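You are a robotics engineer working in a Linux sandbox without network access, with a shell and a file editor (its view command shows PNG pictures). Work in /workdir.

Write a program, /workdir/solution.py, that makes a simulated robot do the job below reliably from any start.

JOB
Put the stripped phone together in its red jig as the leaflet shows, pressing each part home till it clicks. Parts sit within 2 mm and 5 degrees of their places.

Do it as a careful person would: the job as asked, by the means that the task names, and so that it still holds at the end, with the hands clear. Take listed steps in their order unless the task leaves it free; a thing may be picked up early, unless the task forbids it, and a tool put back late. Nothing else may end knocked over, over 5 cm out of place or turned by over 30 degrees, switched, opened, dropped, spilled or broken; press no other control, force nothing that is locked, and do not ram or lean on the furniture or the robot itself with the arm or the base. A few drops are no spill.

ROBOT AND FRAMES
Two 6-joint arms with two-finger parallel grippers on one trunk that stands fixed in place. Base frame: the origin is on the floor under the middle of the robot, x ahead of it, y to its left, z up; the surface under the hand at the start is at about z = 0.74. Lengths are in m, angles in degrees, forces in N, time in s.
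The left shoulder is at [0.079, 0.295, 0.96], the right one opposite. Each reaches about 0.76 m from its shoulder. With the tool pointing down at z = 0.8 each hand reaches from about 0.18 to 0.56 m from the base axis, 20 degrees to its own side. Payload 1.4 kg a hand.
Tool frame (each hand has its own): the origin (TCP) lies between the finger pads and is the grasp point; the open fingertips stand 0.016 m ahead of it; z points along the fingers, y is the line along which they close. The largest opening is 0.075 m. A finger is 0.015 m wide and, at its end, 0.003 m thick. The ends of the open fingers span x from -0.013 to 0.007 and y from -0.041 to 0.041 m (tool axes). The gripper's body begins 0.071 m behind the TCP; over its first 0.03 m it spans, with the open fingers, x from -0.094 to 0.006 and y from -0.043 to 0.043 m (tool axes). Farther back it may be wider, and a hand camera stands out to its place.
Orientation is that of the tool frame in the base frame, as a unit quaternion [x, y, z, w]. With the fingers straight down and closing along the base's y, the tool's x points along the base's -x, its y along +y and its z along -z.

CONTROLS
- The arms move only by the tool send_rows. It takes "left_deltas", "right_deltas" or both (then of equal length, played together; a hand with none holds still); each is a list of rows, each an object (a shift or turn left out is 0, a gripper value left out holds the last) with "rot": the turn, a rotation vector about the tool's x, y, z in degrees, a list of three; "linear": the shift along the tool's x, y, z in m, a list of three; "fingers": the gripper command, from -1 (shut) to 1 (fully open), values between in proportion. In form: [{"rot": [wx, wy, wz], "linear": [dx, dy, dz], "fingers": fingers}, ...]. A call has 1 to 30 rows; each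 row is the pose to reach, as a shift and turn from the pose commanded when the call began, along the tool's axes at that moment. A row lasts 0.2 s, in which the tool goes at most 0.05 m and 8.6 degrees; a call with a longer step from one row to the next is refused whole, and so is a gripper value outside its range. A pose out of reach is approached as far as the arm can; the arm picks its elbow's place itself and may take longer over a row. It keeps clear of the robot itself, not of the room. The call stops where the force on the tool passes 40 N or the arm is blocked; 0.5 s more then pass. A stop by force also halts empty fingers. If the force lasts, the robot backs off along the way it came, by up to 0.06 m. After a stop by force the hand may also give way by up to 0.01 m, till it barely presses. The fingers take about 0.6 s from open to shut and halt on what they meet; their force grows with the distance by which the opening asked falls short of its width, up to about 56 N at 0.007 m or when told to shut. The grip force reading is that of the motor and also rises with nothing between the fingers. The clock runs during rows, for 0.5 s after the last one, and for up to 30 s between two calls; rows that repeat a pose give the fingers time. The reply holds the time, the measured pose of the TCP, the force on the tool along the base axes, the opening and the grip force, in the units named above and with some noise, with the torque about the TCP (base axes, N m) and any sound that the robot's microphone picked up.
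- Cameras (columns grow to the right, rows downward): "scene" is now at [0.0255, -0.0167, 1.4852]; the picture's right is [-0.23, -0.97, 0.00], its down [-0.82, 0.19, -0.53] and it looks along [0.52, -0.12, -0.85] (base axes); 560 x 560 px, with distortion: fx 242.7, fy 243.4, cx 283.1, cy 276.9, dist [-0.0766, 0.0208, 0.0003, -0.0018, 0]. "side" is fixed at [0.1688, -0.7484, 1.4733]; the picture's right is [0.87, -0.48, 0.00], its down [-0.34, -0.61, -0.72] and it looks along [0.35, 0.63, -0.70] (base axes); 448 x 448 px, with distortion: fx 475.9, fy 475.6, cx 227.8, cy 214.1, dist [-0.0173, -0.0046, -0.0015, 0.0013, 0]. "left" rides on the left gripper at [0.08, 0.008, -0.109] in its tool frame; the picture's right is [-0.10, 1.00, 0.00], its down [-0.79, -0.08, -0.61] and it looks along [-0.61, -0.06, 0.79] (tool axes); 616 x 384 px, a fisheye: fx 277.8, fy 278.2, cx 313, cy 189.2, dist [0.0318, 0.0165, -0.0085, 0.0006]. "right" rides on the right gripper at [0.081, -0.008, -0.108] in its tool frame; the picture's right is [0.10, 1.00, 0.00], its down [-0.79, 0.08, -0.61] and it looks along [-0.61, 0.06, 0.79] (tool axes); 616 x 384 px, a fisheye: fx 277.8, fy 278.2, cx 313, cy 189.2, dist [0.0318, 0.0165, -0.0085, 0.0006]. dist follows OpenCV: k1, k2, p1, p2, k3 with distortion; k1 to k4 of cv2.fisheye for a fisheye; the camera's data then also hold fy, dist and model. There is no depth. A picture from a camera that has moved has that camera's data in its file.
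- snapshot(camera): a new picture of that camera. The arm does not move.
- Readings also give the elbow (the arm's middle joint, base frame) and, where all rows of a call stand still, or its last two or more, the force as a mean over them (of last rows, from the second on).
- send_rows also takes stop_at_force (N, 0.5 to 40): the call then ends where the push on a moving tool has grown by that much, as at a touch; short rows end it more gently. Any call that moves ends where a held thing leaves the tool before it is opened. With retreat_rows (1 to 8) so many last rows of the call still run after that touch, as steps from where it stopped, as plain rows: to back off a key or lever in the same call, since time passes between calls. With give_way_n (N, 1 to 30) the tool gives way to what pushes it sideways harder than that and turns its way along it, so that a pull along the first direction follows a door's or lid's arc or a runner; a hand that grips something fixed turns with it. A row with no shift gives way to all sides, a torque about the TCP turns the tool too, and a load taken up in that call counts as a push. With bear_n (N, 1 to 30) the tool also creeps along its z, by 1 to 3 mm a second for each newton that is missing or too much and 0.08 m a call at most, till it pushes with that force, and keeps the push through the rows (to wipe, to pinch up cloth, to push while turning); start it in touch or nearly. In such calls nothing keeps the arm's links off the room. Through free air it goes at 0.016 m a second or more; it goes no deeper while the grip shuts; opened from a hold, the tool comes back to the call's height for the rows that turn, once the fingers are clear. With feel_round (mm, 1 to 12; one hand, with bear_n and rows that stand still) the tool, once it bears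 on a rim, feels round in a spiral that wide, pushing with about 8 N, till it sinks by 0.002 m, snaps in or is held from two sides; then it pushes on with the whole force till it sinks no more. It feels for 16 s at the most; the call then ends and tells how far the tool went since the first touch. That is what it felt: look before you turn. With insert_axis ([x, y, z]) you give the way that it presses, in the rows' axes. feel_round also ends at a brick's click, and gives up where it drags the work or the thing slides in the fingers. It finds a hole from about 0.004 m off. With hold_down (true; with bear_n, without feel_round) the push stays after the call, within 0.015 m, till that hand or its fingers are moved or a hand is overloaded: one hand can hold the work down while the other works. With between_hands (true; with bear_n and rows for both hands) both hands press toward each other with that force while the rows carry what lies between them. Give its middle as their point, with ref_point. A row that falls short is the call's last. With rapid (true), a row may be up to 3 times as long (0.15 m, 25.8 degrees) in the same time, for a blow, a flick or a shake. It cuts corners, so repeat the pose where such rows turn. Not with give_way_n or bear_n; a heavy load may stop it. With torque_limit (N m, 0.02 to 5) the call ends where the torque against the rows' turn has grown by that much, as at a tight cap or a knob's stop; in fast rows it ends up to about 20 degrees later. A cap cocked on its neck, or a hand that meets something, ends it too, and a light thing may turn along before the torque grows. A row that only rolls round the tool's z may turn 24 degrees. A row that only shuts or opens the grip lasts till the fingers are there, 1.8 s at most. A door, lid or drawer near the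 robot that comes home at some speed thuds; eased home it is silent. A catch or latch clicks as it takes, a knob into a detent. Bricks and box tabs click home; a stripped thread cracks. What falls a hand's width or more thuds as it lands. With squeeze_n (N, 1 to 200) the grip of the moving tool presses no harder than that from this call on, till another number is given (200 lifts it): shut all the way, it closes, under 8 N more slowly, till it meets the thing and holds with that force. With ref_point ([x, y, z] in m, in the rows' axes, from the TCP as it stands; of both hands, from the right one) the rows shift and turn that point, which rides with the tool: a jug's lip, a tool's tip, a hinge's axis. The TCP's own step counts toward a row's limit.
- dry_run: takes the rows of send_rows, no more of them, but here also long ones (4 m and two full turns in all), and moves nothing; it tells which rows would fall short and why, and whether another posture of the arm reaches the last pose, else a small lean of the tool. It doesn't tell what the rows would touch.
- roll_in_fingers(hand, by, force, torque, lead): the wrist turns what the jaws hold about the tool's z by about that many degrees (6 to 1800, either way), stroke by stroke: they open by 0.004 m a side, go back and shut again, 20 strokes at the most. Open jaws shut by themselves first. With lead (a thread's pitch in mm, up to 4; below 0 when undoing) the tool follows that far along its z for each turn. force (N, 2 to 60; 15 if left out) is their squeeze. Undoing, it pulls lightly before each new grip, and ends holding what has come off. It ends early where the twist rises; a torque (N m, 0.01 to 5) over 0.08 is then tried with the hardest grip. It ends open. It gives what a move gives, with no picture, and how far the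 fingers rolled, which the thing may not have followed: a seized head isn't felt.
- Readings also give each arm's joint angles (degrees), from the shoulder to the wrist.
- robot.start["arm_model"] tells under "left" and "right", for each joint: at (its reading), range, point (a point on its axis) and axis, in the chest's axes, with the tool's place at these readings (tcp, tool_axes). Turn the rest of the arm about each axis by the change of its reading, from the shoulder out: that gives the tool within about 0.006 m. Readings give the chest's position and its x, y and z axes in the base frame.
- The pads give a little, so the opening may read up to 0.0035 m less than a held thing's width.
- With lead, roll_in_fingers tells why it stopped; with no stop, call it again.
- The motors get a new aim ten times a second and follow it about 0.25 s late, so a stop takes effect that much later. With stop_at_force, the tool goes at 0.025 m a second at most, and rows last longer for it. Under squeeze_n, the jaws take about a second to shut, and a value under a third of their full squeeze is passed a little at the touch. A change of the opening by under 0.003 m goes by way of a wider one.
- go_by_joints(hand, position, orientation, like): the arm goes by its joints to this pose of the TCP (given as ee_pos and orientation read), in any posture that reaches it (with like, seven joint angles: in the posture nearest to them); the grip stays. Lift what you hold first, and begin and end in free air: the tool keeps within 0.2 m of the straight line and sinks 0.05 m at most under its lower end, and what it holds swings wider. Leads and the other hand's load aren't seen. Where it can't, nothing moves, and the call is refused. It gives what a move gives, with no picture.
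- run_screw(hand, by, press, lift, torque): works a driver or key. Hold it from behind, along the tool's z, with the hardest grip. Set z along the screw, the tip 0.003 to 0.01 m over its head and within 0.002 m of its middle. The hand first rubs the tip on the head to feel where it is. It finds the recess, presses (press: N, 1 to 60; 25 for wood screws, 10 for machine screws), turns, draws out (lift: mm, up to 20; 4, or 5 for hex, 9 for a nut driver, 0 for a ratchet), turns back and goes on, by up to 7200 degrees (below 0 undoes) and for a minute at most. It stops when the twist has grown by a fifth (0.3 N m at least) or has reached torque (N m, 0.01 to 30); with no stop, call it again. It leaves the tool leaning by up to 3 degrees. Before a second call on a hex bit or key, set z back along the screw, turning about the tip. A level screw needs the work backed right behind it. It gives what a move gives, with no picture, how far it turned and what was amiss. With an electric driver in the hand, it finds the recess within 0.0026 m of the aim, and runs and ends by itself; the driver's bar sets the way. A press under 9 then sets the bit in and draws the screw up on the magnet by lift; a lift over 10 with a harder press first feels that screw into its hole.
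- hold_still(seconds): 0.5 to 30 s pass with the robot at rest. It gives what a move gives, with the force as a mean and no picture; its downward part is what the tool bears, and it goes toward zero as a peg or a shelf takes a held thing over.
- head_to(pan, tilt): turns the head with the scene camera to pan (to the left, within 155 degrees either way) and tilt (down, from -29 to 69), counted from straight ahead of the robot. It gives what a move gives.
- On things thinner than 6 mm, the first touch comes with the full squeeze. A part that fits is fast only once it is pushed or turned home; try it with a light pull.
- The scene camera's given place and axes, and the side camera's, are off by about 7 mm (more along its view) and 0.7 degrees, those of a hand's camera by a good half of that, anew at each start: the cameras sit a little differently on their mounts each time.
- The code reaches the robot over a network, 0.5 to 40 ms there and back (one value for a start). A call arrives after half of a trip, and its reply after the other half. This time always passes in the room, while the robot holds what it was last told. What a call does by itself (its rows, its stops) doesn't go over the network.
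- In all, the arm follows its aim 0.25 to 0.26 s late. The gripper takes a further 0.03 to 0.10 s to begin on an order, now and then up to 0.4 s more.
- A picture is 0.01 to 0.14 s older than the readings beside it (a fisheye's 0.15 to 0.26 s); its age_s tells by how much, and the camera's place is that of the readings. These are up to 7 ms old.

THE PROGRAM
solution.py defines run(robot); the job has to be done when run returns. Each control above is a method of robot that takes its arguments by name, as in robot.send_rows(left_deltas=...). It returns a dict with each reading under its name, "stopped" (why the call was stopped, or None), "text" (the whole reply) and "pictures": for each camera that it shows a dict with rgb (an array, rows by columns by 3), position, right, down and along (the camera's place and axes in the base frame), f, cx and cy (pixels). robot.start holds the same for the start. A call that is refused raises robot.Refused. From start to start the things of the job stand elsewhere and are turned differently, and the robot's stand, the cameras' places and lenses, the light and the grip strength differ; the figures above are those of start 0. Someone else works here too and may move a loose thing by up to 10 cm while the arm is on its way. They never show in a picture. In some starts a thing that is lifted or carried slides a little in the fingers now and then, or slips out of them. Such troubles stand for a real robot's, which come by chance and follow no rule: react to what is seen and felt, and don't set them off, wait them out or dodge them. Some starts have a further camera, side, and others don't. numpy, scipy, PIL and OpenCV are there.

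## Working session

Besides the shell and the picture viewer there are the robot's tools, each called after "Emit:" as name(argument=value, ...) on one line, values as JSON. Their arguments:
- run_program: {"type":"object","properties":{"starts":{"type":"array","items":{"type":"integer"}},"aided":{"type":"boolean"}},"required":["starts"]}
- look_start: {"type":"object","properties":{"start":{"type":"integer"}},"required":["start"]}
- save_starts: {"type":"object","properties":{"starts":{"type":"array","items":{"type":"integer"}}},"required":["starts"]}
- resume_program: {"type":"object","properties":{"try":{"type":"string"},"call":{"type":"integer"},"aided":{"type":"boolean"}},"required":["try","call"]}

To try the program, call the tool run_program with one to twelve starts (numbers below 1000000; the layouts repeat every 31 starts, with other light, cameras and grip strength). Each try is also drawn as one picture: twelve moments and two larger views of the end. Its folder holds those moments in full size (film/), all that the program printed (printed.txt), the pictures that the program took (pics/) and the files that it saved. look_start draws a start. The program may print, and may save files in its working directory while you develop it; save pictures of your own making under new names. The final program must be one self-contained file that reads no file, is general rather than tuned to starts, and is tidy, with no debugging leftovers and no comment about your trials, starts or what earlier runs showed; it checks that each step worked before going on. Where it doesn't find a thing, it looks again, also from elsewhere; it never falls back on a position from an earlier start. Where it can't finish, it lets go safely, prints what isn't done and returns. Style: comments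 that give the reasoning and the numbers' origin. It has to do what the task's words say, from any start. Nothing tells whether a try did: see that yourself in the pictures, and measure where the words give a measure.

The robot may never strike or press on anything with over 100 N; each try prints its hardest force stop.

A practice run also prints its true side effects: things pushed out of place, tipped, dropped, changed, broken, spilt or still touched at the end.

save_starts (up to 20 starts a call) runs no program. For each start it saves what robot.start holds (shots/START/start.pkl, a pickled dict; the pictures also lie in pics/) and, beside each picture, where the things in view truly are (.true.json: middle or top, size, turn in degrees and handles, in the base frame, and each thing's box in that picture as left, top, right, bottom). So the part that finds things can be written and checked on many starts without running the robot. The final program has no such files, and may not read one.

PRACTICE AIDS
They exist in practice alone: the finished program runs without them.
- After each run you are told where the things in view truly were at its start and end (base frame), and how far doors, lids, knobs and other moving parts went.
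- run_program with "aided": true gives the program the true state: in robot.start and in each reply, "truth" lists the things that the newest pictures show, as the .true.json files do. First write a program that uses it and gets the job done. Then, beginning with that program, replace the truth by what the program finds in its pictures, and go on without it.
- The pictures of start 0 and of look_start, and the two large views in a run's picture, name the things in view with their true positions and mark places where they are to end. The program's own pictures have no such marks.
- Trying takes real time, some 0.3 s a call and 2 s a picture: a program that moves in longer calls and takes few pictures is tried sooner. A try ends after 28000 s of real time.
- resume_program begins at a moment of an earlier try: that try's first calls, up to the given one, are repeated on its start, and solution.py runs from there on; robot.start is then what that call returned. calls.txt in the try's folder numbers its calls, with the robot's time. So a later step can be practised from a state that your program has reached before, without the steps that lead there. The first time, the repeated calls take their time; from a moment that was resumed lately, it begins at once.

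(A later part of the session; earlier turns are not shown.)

```bash
cd /workdir; wc -l src/*.py; ls dev; cat src/a_geo.py src/b_view.py
```

```text
   92 src/a_geo.py
  277 src/b_view.py
   52 src/c_fingers.py
  139 src/d_things.py
   79 src/e_plate.py
  154 src/f_arm.py
  232 src/g_hand.py
  707 src/h_job.py
 1732 total
D.py
L.py
b1.py
b2.py
base0.py
base1.py
bias.py
body.py
chas.py
crop.py
dropres.py
drops.py
ds.py
dump3.py
dump4.py
e1.py
e10.py
e2.py
e3.py
e4.py
e5.py
e6.py
e7.py
e8.py
e9.py
ed.py
endtruth.py
f1.py
f2.py
fin.py
fin2.py
g1.py
g2.py
h1.py
h3.py
h4.py
h5.py
h6.py
h7.py
h8.py
j1.py
j2.py
jump.py
jump2.py
k2.py
kin.py
kinfit.py
lag.py
lay.py
mk.sh
mont.py
o1.py
outl.py
p1.py
p2.py
p3.py
p4.py
p5.py
p6.py
p7.py
p8.py
p9.py
plan.py
plan2.py
r1.py
reach.py
rp.py
s1.py
scores.py
sec.sh
show.py
slip2.py
slips.py
t1.py
t2.py
t3.py
u1.py
u10.py
u11.py
u2.py
u3.py
u4.py
u5.py
u6.py
u7.py
u8.py
u9.py
v1.py
v10.py
v11.py
v12.py
v13.py
v2.py
v3.py
v4.py
v5.py
v6.py
v7.py
v8.py
v9.py
vis.py
wrap.py
import re
from itertools import islice, product

import cv2
import numpy as np
from scipy.ndimage import gaussian_filter1d, median
from scipy.optimize import linprog
from scipy.spatial.transform import Rotation
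from scipy.special import ndtr

# ---------------------------------------------------------------- geometry

TABLE = 740.0                       # height of the bench, from the task sheet
DOWN = np.diag([-1.0, 1.0, -1.0])   # tool axes with the fingers straight down
DEG = np.pi / 180
norm = np.linalg.norm


def turn(axis, angle):
    """Rotation about base axis 0, 1 or 2."""
    c, s = np.cos(angle * DEG), np.sin(angle * DEG)
    i, j = (axis + 1) % 3, (axis + 2) % 3
    R = np.eye(3)
    R[i, i], R[i, j], R[j, i], R[j, j] = c, -s, s, c
    return R


def pose(R=None, p=(0, 0, 0)):
    T = np.eye(4)
    if R is not None:
        T[:3, :3] = R
    T[:3, 3] = p
    return T


def flat(x, y, z, yaw=0.0):
    """Pose of something that lies level."""
    return pose(turn(2, yaw), (x, y, z))


def inv(T):
    return pose(T[:3, :3].T, -T[:3, :3].T @ T[:3, 3])


def carry(T, points):
    return np.asarray(points, float) @ T[:3, :3].T + T[:3, 3]


def step(x):
    """Pose from a shift and a rotation vector."""
    return pose(Rotation.from_rotvec(np.asarray(x[3:], float) * DEG).as_matrix(), x[:3])


def unstep(T):
    return np.r_[T[:3, 3], Rotation.from_matrix(T[:3, :3]).as_rotvec() / DEG]


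def shifted(T, x=0.0, y=0.0, z=0.0):
    return pose(p=(x, y, z)) @ T


def yaw_of(T):
    return np.arctan2(T[1, 0], T[0, 0]) / DEG


def wrap(angle, period=360.0):
    return (angle + period / 2) % period - period / 2


def slopes(f, x, h=1e-3):
    """Jacobian of f at x by forward differences."""
    f0 = f(x)
    return np.stack([(f(x + h * e) - f0) / h for e in np.eye(len(x))], -1)


def outline(a, b, r=0.0, x=0.0, y=0.0):
    """Corners of an a by b rectangle round (x, y), rounded with radius r."""
    n = 5 if r else 1
    t = (np.arange(4)[:, None] + (np.arange(n) + 0.5) / n).ravel() * np.pi / 2
    d = np.c_[np.cos(t), np.sin(t)]
    return np.sign(d) * (a / 2 - r, b / 2 - r) + 1.008 * r * d + (x, y)


def grid(size, pitch):
    """Points all over a rectangle round the origin."""
    return np.array(list(product(*[np.linspace(-a / 2, a / 2, int(a / pitch) + 2) for a in size])))


def at_height(xy, *heights):
    return np.vstack([np.c_[xy, np.full(len(xy), float(z))] for z in heights])


# ---------------------------------------------------------------- pictures

class View:
    """One picture and its lens."""
    ray_tables = {}

    def __init__(self, picture):
        self.rgb = cv2.GaussianBlur(picture["rgb"].astype(np.float32), (0, 0), 0.5)
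        self.focal = np.array([picture["f"], picture.get("fy", picture["f"])])
        self.centre = np.array([picture["cx"], picture["cy"]])
        self.dist = list(picture.get("dist", [0.0] * 5))
        self.fisheye = picture.get("model") == "fisheye"
        u, _, v = np.linalg.svd(np.c_[picture["right"], picture["down"], picture["along"]])
        self.told = pose(u @ v, 1000 * np.array(picture["position"]))
        self.grey = np.full(3, 140.0)
        self.free = np.ones(self.rgb.shape[:2], np.float32)
        if self.fisheye:
            # The lens goes dark beyond about 65 degrees from its axis.
            self.free[self.rays()[..., 2] < np.cos(63 * DEG)] = 0

    def project(self, P):
        k = self.dist
        if self.fisheye:
            r = np.hypot(P[..., 0], P[..., 1]) + 1e-9
            t = np.minimum(np.arctan2(r, P[..., 2]), 1.5)
            xy = P[..., :2] * (t * np.polyval(k[::-1] + [1], t * t) / r)[..., None]
        else:
            a, b = (P[..., i] / np.maximum(P[..., 2], 1.0) for i in (0, 1))
            r2 = np.minimum(a * a + b * b, 4.0)
            s = 1 + r2 * (k[0] + r2 * (k[1] + r2 * k[4]))
            xy = np.stack([a * s + 2 * k[2] * a * b + k[3] * (r2 + 2 * a * a),
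                           b * s + 2 * k[3] * a * b + k[2] * (r2 + 2 * b * b)], -1)
        return xy * self.focal + self.centre

    def rays(self):
        """Unit ray of each pixel of a fisheye."""
        key = (*self.focal, *self.centre, *self.dist)
        if key not in View.ray_tables:
            h, w = self.rgb.shape[:2]
            xy = (np.dstack(np.meshgrid(np.arange(w), np.arange(h))) - self.centre) / self.focal
            t = d = norm(xy, axis=-1) + 1e-9
            for _ in range(10):
                t = d / np.polyval(self.dist[::-1] + [1], t * t)
            View.ray_tables[key] = np.dstack([xy * (np.sin(t) / d)[..., None], np.cos(t)])
        return View.ray_tables[key]

    def sample(self, uv):
        """Colours at a two-dimensional array of pixels, and which of them are in sight."""
        u, v = uv[..., 0].astype(np.float32), uv[..., 1].astype(np.float32)
        return (cv2.remap(self.rgb, u, v, cv2.INTER_LINEAR),
                cv2.remap(self.free, u, v, cv2.INTER_LINEAR) > 0.99)

    def from_above(self, T, half, pitch):
        """The plane z = 0 of frame T (in the camera's frame) as a map with rows along y."""
        n = 2 * int(half / pitch) + 1
        x, y = np.meshgrid(*[(np.arange(2 * n) - n + 0.5) * pitch / 2] * 2)
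        colour, free = self.sample(self.project(carry(T, np.dstack([x, y, 0 * x]))))
        return (cv2.resize(colour, (n, n), interpolation=cv2.INTER_AREA),
                free.reshape(n, 2, n, 2).all((1, 3)))

    def cover(self, points, margin=0):
        """The pixels that a convex body (camera's frame) covers."""
        cover = np.zeros(self.free.shape, np.uint8)
        ring = np.round(16 * self.project(along_edges(silhouette(points), 8))).astype(np.int32)
        cv2.fillPoly(cover, [ring], 1, shift=4)
        cv2.polylines(cover, [ring], True, 1, 2 * margin, shift=4)
        return cover > 0

    def hide(self, points, margin):
        self.free = self.free * ~self.cover(points, margin)


def silhouette(points):
    """The corners, in order, on the outline of a convex body as seen from the origin."""
    mid = points.mean(0) / norm(points.mean(0))
    across = np.cross(mid, np.eye(3)[np.argmin(abs(mid))])
    plane = points @ np.c_[across, np.cross(mid, across)] / np.maximum(points @ mid, 1.0)[:, None]
    return points[cv2.convexHull(plane.astype(np.float32), returnPoints=False)[:, 0]]


def along_edges(corners, n):
    t = np.arange(n)[None, :, None] / n
    return (corners[:, None] * (1 - t) + np.roll(corners, -1, 0)[:, None] * t).reshape(-1, 3)


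def outside_by(rays, points):
    """Angle by which each ray misses a convex body; the nearest edge's normal and distance."""
    a = silhouette(points)
    edge = np.roll(a, -1, 0) - a
    n = np.cross(a, edge)
    size = norm(n, axis=1) + 1e-12
    n /= (size * -np.sign(np.sum(n @ a.mean(0))))[:, None]
    miss = rays @ n.T
    k = miss.argmax(-1)
    depth = size[k] / (norm(np.cross(rays, edge[k]), axis=-1) + 1e-9)
    return np.take_along_axis(miss, k[..., None], -1)[..., 0], n[k], depth


class Match:
    """Compares a picture with convex faces that are painted one over the other.

    Light, gloss and background are hardly known, so the picture is cut into small tiles, and
    within each tile every face may take nearly whatever colour suits best. What counts then is
    where the blurred borders between the faces lie.
    """
    TILE = 10

    def __init__(self, view, faces, T, blur):
        self.faces, self.blur = faces, blur / view.focal[0]
        rings = [along_edges(silhouette(carry(T, f)), 8 + int(np.ptp(f) / 2)) for f in faces]
        uv = view.project(np.vstack(rings))
        h, w = view.free.shape
        uv = uv[(uv > 0).all(1) & (uv < (w - 1, h - 1)).all(1)].astype(int)
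        uv = uv[view.free[uv[:, 1], uv[:, 0]] > 0]
        corner = np.unique(uv // self.TILE, axis=0) * self.TILE
        # The tiles overlap, so that a border near a tile's rim still has both its sides.
        v, u = np.mgrid[-2:self.TILE + 2, -2:self.TILE + 2].reshape(2, -1)
        u, v = np.clip(corner[:, :1] + u, 0, w - 1), np.clip(corner[:, 1:] + v, 0, h - 1)
        self.rays, self.colour = view.rays()[v, u], view.rgb[v, u].astype(float)
        near = np.min([abs(outside_by(self.rays, carry(T, f))[0]) for f in faces], 0)
        self.use = view.free[v, u] * (near < (2 * blur + 1.5) / view.focal[0])

    def compare(self, T, usual, trust):
        """Residuals, their slopes for a step of T, and each face's area and colour in each tile.

        The background comes first, then the faces. Their usual colours count like so many
        pixels as trust says.
        """
        cover, slope = np.zeros(self.use.shape), np.zeros(self.use.shape + (6,))
        covers, changes = [cover], []
        for face in self.faces[::-1]:
            miss, n, depth = outside_by(self.rays, carry(T, face))
            own = ndtr(-miss / self.blur)
            rate = np.exp(-0.5 * (miss / self.blur) ** 2) / (2.507 * self.blur * depth)
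            lever = (self.rays * depth[..., None] - T[:3, 3]) @ T[:3, :3]
            n = n @ T[:3, :3]
            moved = rate[..., None] * np.concatenate([n, np.cross(lever, n) * DEG], -1)
            slope = np.where((own > cover)[..., None], moved, slope)
            cover = np.maximum(own, cover)
            covers.append(cover)
            changes.append(slope)
        use = self.use[..., None]
        share = np.diff(np.stack(covers + [np.ones_like(cover)], -1), axis=-1)[..., ::-1] * use
        across = share.transpose(0, 2, 1)
        solve = np.linalg.solve(across @ share + np.diag(trust), across)
        rest = self.colour * use - share @ usual
        colours = usual + solve @ rest
        J = np.einsum("tpkd,tkc->tpcd", np.stack(changes[::-1], 2), np.diff(colours, axis=1),
                      optimize=True).reshape(self.use.shape + (18,)) * use
        J = (J - share @ (solve @ J)).reshape(self.use.shape + (3, 6))
        return self.colour * use - share @ colours, J, share.sum(1), colours


def fit_faces(view, faces, paints, T0, spread, blurs=(2.0, 1.3, 0.9)):
    """Pose of the faces in the camera's frame, near T0 within the given spreads, and its spreads.

    Paints are in per cent of the bench's grey; None stands for a face of unknown colour.
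    """
    prior = np.diag(1 / np.square(spread))
    paints = [None] + list(paints)
    trust = np.array([0.02 if paint is None else 1.5 for paint in paints])
    usual = told = np.array([paint or (70, 70, 70) for paint in paints]) * view.grey / 100
    T, H = T0, prior
    for blur in blurs:
        match = Match(view, faces, T, blur)
        for _ in range(5 if match.use.any() else 0):
            r, J, area, colours = match.compare(T, usual, trust)
            usual = (np.einsum("tk,tkc->kc", area, colours) + 10 * told) / (area.sum(0) + 10)[:, None]
            # A tile weighs by how well it fits; its errors go together over some 24 numbers.
            noise = np.sqrt(24 * (np.square(r).sum((1, 2)) / (3 * match.use.sum(1) + 1) + 6))
            J = (J / noise[:, None, None, None]).reshape(-1, 6)
            H = J.T @ J + prior
            x = np.linalg.solve(H, J.T @ (r / noise[:, None, None]).ravel() - prior @ unstep(inv(T0) @ T))
            T = T @ step(x)
            if norm(x[:3]) < 0.03 * blur and norm(x[3:]) < 0.1 * blur:
                break
    return T, np.sqrt(np.diag(np.linalg.inv(H)))


def vivid(colour):
    """Colours, given as shares of the bench's grey, with their tint stressed and black lifted."""
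    mean = colour.mean(-1, keepdims=True)
    return (mean + 2 * (colour - mean) + 0.1).astype(np.float32)


def search(view, thing, T, reach, turns=180.0, shown=0.5):
    """Where the thing's top view fits, within reach (mm, or a pair) and turns (degrees) of T.

    Yields poses (camera's frame), the best first, each with a score from 0 to 1 for colours and
    edges together. This falls off where less of the thing is in sight than the share shown.
    """
    half = np.max(reach)
    pitch = max(0.5, thing.radius / (12 if thing.upset else 40), half / 150) / (1 if turns else 2)
    top = T @ pose(p=(0, 0, thing.top))
    eye = inv(top)[:3, 3]
    slant = np.clip(eye[:2] / eye[2], -3, 3)
    n = int((thing.radius + abs(slant).max() * thing.height) / pitch) + 3
    colour, free = view.from_above(top, half + (n + 1) * pitch, pitch)
    soft = cv2.GaussianBlur(np.log(colour / view.grey + 0.25), (0, 0), 0.8)
    gx, gy = (cv2.Sobel(soft, -1, *d) / 8 for d in ((1, 0), (0, 1)))
    free = cv2.erode(free.astype(np.float32), np.ones((3, 3)))
    # Edge directions with their angle doubled, so that it doesn't matter which side is lighter.
    edge = np.square(gx + 1j * gy).sum(-1) * free / ((gx * gx + gy * gy).sum(-1) + 0.002)
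    edge = np.dstack([edge.real, edge.imag])
    colour = colour / view.grey
    if thing.glossy:
        # Seen from straight above, it mirrors the lamps, which adds white to its paint.
        colour -= np.maximum(colour.min(-1, keepdims=True) - min(thing.pieces[0].paint) / 100, 0)
    colour = vivid(colour) * free[..., None]
    power = np.square(colour).sum(-1)
    blur = max(0.5, 1.1 * norm(eye) / view.focal[0] / pitch)

    def correlate(image, kernel):
        return cv2.matchTemplate(image.astype(np.float32), kernel.astype(np.float32), cv2.TM_CCORR)
    turns, best, best_yaw = min(turns, thing.symmetry / 2), 0.0, 0.0
    count = int(np.ceil(turns * DEG * thing.radius / pitch / 1.5))
    for yaw in np.linspace(-turns, turns, 2 * count + 1):
        label, lines = np.zeros((2 * n + 1, 2 * n + 1), np.uint8), np.zeros((2 * n + 1, 2 * n + 1), complex)
        A = flat(0, 0, -thing.top, yaw) @ thing.attitude
        pieces = thing.pieces if A[:3, 2] @ eye > 0 else thing.back
        paints = vivid(np.array([(0, 0, 0)] + [piece.paint or (0, 0, 0) for piece in pieces]) / 100)
        painted = np.array([False] + [piece.paint is not None for piece in pieces])
        for k, piece in enumerate(pieces):
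            body = carry(A, at_height(piece.outline, piece.high, piece.low))
            body = ((body[:, :2] - slant * body[:, 2:]) / pitch + n).astype(np.float32)
            # On the side that faces the camera, the clearest edge is at the foot.
            ring = cv2.convexHull(body)[:, 0]
            face = ring if thing.on_edge else body[:len(piece.outline)]
            cv2.fillPoly(label, [np.round(16 * face).astype(np.int32)], k + 1, shift=4)
            for a, b in zip(ring, np.roll(ring, -1, 0)):
                u, v = np.round(np.linspace(a, b, int(norm(b - a)) + 2)).astype(int).T
                lines[v, u] = -(complex(*(b - a)) / (norm(b - a) + 1e-9)) ** 2
        known = cv2.GaussianBlur(1.0 * painted[label], (0, 0), blur) + 1e-6
        model = cv2.GaussianBlur(paints[label] * painted[label, None], (0, 0), blur) / known[..., None]
        # Small pieces count nearly like large ones; where unknown colours bleed in, little counts.
        weight = known ** 4 * painted[label] / np.sqrt(np.bincount(label.ravel())[label] + 20)
        own = weight * np.square(model).sum(-1)
        both, full = correlate(colour, model * weight[..., None]), correlate(free, own) + 1e-6
        # The hand's shadow takes up to half of the light.
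        shade = np.clip(both / full, 0.45, 1.4)
        misfit = (correlate(power, weight) / full - 2 * shade * both / full) / shade ** 2 + 1
        edges = correlate(edge, np.dstack([lines.real, lines.imag]))
        # What is hidden doesn't count, unless it is most of the thing.
        edges = edges / np.maximum(correlate(free, abs(lines)), 0.8 * shown * abs(lines).sum())
        score = (np.exp(-0.5 * np.maximum(misfit, 0) / 0.35 ** 2) * np.maximum(edges, 0)
                 * np.minimum(full / (shown * own.sum()), 1))
        best, best_yaw = np.maximum(score, best), np.where(score > best, yaw, best_yaw)
    xy = (np.indices(best.shape)[::-1].reshape(2, -1).T - len(best) // 2) * pitch
    best = best.ravel() * (abs(xy) <= reach).all(1)
    while True:
        k = best.argmax()
        yield T @ flat(*xy[k], 0, best_yaw.flat[k]) if best[k] else T, float(best[k])
        best[norm(xy - xy[k], axis=1) < 0.7 * thing.radius + 3] = 0


def unexpected(view, scene):
    """Which pixels don't show what they should; the scene is a list of things with their poses, bottom up.

    Each face is expected in the colour that most of it has. Sides and holes may have any colour.
    """
    label, known = np.zeros(view.free.shape, np.int32), [True]
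    for thing, T in scene:
        for face, paint in zip(thing.faces, thing.paints):
            label[view.cover(carry(T, face))] = len(known)
            known.append(paint is not None)
    # Lightness and two tints, scaled so that 1 is more than gloss, grain and soft shadows make.
    seen = np.log(cv2.blur(view.rgb, (2, 2)) + 15) @ np.float32([[1, 12, 0], [1, -12, -12], [1, 0, 12]])
    usual = np.float32([median(seen[..., c], (label + 1) * (view.free > 0), 1 + np.arange(len(known)))
                        for c in range(3)]).T[label]
    # The light changes slowly over the picture.
    usual += cv2.medianBlur(np.uint8(np.clip(128 + 32 * (seen - usual), 0, 255)), 81) / np.float32(32) - 4
    # Borders may be 2 pixels off, and a side's colour spreads as far.
    near = np.ones((5, 5))
    odd = np.maximum(seen - cv2.dilate(usual, near), cv2.erode(usual, near) - seen).max(-1) > 1
    return cv2.medianBlur(np.uint8(odd * view.free * cv2.erode(np.float32(known)[label], near)), 3)
```

```bash
cd /workdir; cat src/d_things.py
```

```text
# ---------------------------------------------------------------- the things

class Piece:
    """A rounded block of a thing, from height low to high; a mere marking if these are equal."""

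    def __init__(self, paint, size, low, high, at=(0, 0), r=0.0):
        self.paint, self.size, self.low, self.high, self.r = paint, size, low, high, r
        self.outline = outline(*size, r, *at)


def disc(paint, across, low, high, at=(0, 0)):
    return Piece(paint, (across, across), low, high, at, across / 2)


class Thing:
    """Pieces from the bottom up, round an origin under the middle of the first."""
    attitude, upset, on_edge = np.eye(4), False, False

    def __init__(self, name, pieces, symmetry=360, glossy=False):
        self.name, self.pieces, self.symmetry, self.glossy = name, pieces, symmetry, glossy
        self.size, self.top = np.array(pieces[0].size, float), pieces[0].high
        self.height = max(piece.high for piece in pieces)
        self.radius = norm(pieces[0].outline, axis=1).max()
        self.faces, self.paints = [], []
        for piece in pieces:
            if piece.low < piece.high:
                self.faces.append(at_height(piece.outline, piece.low, piece.high))
                self.paints.append(None)
            self.faces.append(at_height(piece.outline, piece.high))
            self.paints.append(piece.paint)

    def __eq__(self, other):
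        """A thing stays the same however it lies."""
        return self.name == other.name

    def __hash__(self):
        return hash(self.name)


class Part(Thing):
    def __init__(self, name, slot, seat, across, pieces, back=(), tips=-2.2, push=(0, 0), post=None, apart=0,
                 **looks):
        super().__init__(name, pieces, **looks)
        base = pieces[0]
        self.back = [Piece(base.paint, base.size, base.high, base.low, r=base.r), *back]
        self.slot, self.seat, self.across = flat(*slot, POSTS), flat(*seat), across
        self.tips, self.push = tips, flat(*push, 0)
        self.post = Thing("post", [Piece(BLUE, 0.72 * self.size if post is None else post, REST - POSTS, 0)])
        self.posts = [self.slot @ flat(x, 0, 0) for x in {-apart / 2, apart / 2}]
        self.right_way_up, self.on_back = self, Upset(self, 180, 0)
        # Only small parts stay on an edge, and long ones only on a long one.
        spins = (0, 90) if self.symmetry > 90 and self.size[0] < 1.5 * self.size[1] else (0,)
        self.on_edges = [Upset(self, 90, spin) for spin in spins if self.radius < 30]


class Upset(Thing):
    """A part that has fallen on its back (tipped by 180 degrees about x) or on one of its edges (by 90)."""

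    def __init__(self, part, tipped, spin):
        vars(self).update(vars(part))
        turned = pose(turn(0, tipped) @ turn(2, spin))
        corners = carry(turned, at_height(part.pieces[0].outline, 0, part.height))
        self.right_way_up, self.upset, self.on_edge = part, True, tipped == 90
        self.attitude = shifted(turned, *-corners.mean(0)[:2], -corners[:, 2].min())
        self.size, self.top = np.ptp(corners, axis=0)[:2], np.ptp(corners[:, 2])
        self.height, self.faces = self.top, [carry(self.attitude, face) for face in part.faces]
        self.symmetry = 360 if self.on_edge else min(part.symmetry, 180)


class Plate(Thing):
    def __init__(self, name, pieces, foot, tint, edge, fall, lighter):
        super().__init__(name, pieces)
        self.foot, self.fall, self.lighter = foot, fall, lighter
        self.tint, self.edge = np.array(tint, float), np.array(edge, float)


REST, POSTS, CHASSIS, PROUD = 4.3, 13.0, 12.0, 2.0
SILVER, GREY, BLACK, DARK, BLUE = (122, 121, 123), (102, 100, 101), (32, 31, 32), (46, 45, 46), (114, 126, 133)
MACRO = Part("macro camera", (62, -62), (-39.9, -17.8, 10), "xy", [
    Piece((115, 90, 38), (8.6, 8.6), 0, 2.8), disc((20, 20, 22), 6.2, 2.8, 3.7),
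    disc((24, 34, 75), 3.0, 3.7, 3.7)], symmetry=90)
CAMERA = Part("main camera", (0, -62), (-55.9, -17.8, 10), "y", [
    Piece(SILVER, (11.5, 11.5), 0, 3.4), disc((40, 40, 42), 9.4, 3.4, 4.6), disc((26, 40, 85), 3.8, 4.6, 4.6)],
    symmetry=90)
BOARD = Part("main board", (-62, -8), (-44.8, 7.9, 10), "x", [
    Piece((48, 80, 54), (35.8, 33.8), 0, 1.6), Piece((42, 42, 40), (18.6, 20.7), 2.4, 2.4, (-5.7, 3.8)),
    Piece(SILVER, (8.5, 11.6), 2.3, 2.3, (11.5, 9)), Piece(DARK, (4, 9.2), 2.3, 2.3, (14.4, -11.1))],
    back=[Piece(GREY, (33, 31), 0, 0)])
SHIELD = Part("copper shield", (62, 56), (-50.6, 11.7, 11.8), "xy", [
    Piece((118, 75, 45), (18, 20), 0, 2.2)], symmetry=180)
SPEAKER = Part("loudspeaker", (-62, 56), (53.9, 16.6, 10), "x", [
    Piece(DARK, (17.6, 16.8), 0, 4), Piece(SILVER, (13, 10), 4, 4), Piece(DARK, (9.6, 6.6), 4, 4)], symmetry=180)
CHARGER = Part("charging board", (62, -8), (53.7, -3.6, 10), "x", [
    Piece((42, 68, 112), (18, 18.8), 0, 1.6), Piece(DARK, (3.8, 8.9), 2.5, 2.5, (-5.3, 0.4)),
    Piece(SILVER, (6, 7.8), 1.6, 2.9, (5.6, 0))], back=[Piece(GREY, (15.6, 16.4), 0, 0)])
MOTOR = Part("vibration motor", (-62, -62), (53.8, -20.3, 10), "x", [
    disc((128, 120, 122), 9.9, 0, 2.7), disc((130, 45, 40), 7.3, 2.7, 2.7)], symmetry=0)
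BATTERY = Part("battery", (-52, -92), (8.9, 0, 10), "y", [
    Piece((136, 130, 128), (64.4, 46.6), 0, 4.5, r=1.4), Piece((132, 99, 43), (5.1, 45.4), 4.5, 4.5, (-29.1, 0))],
    tips=1.0, post=(50, 32))
FLEX = Part("flex strip", (54, -92), (9, -3.2, 12.5), "y", [
    Piece((112, 62, 30), (82, 8.1), 2.4, 2.4), Piece((85, 55, 30), (4, 9), 2.4, 2.4, (-38.8, 0)),
    Piece((85, 55, 30), (4, 9), 2.4, 2.4, (38.8, 0))], tips=-0.3, post=(6, 13), apart=78,
    symmetry=180, glossy=True)
COVER = Part("board cover", (0, 54), (-44.8, 0, 10), "y", [
    Piece(BLACK, (37, 54.8), 0, 6, r=2.6), Piece(SILVER, (4.6, 4.6), 6, 6, (-10.9, 20.9)),
    Piece((40, 39, 40), (16.1, 12), 6, 6, (3.1, 7.9)), disc(None, 9.3, 6, 6, (-11.1, -17.9)),
    disc(None, 7, 6, 6, (4.8, -17.7))], tips=2.5, post=(6, 60), apart=19)
FRAME = Part("inner frame", (0, -4), (0, 0, 10), "y", [
    Piece((107, 109, 113), (134.6, 61.4), 0, 6.6, r=7.4), Piece(None, (108.4, 56.7), 6.6, 6.6, (-10.9, 0), 4),
    Piece((135, 133, 130), (4.7, 4.7), 6.6, 6.6, (54.4, -20))], tips=2.5, push=(53, 0), post=(6, 68), apart=80)
PANEL = Part("back panel", (0, 92), (0, 0, 16.5), "y", [
    Piece((83, 81, 84), (134.6, 61.4), 0, 1.5, r=7.4), disc(None, 8.7, 1.5, 1.5, (-55.5, -17.8)),
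    disc(None, 6.7, 1.5, 1.5, (-39.8, -17.9))], tips=-2.5, post=(100, 42))
BEZEL = Part("lens bezel", (0, -8), (-48, -17.8, 17.5), "xy", [
    Piece((122, 124, 128), (30, 14.9), 0, 1.2, r=6.1), disc((17, 17, 21), 7.5, 1.5, 1.5, (-8, 0)),
    disc((17, 17, 21), 7.5, 1.5, 1.5, (8, 0))], symmetry=180)
ORDER = [MACRO, CAMERA, BOARD, SHIELD, SPEAKER, CHARGER, MOTOR, BATTERY, FLEX, COVER, FRAME, PANEL, BEZEL]
LARGE_PARTS = [BATTERY, FLEX, FRAME, PANEL]


def rest(name, size, parts):
    pieces = [Piece(BLUE, size, 0, REST)]
    pieces += [Piece(p.pieces[0].paint, p.size, REST, REST, p.slot[:2, 3]) for p in parts
               if p.radius > 10 and p is not FRAME]
    return Plate(name, pieces, REST, (-1, 0, 1), (-0.5, 0, 1), 0.147, 1.4)


SMALL = rest("small rest", (183.3, 189.3), [p for p in ORDER if p not in LARGE_PARTS])
LARGE = rest("large rest", (203.4, 261.3), LARGE_PARTS)
# Once it is free, the post of one of these parts serves as a handle on its rest.
HANDLE = {SMALL: BOARD, LARGE: BATTERY}
JIG = Plate("jig", [Piece((110, 48, 37), (181.4, 105.5), 0, 8), Piece((100, 101, 103), (136, 62), 8, 8, r=7.4),
                    Piece((42, 42, 44), (65.2, 47.4), 8, 8, (8.9, 0))], 0, (1, -1, 0), (1, -1, 0), 0.8, 0.66)
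# What else there is to see on the jig: its screws, and the bare chassis with the battery's pocket.
ON_JIG = Thing("chassis", [*(disc(None, 7, 8, 8, at) for at in outline(168, 91)),
                           Piece(GREY, (136, 62), 8, CHASSIS, r=7.4), Piece(DARK, (65.2, 47.4), 10, 10, (8.9, 0))])
```

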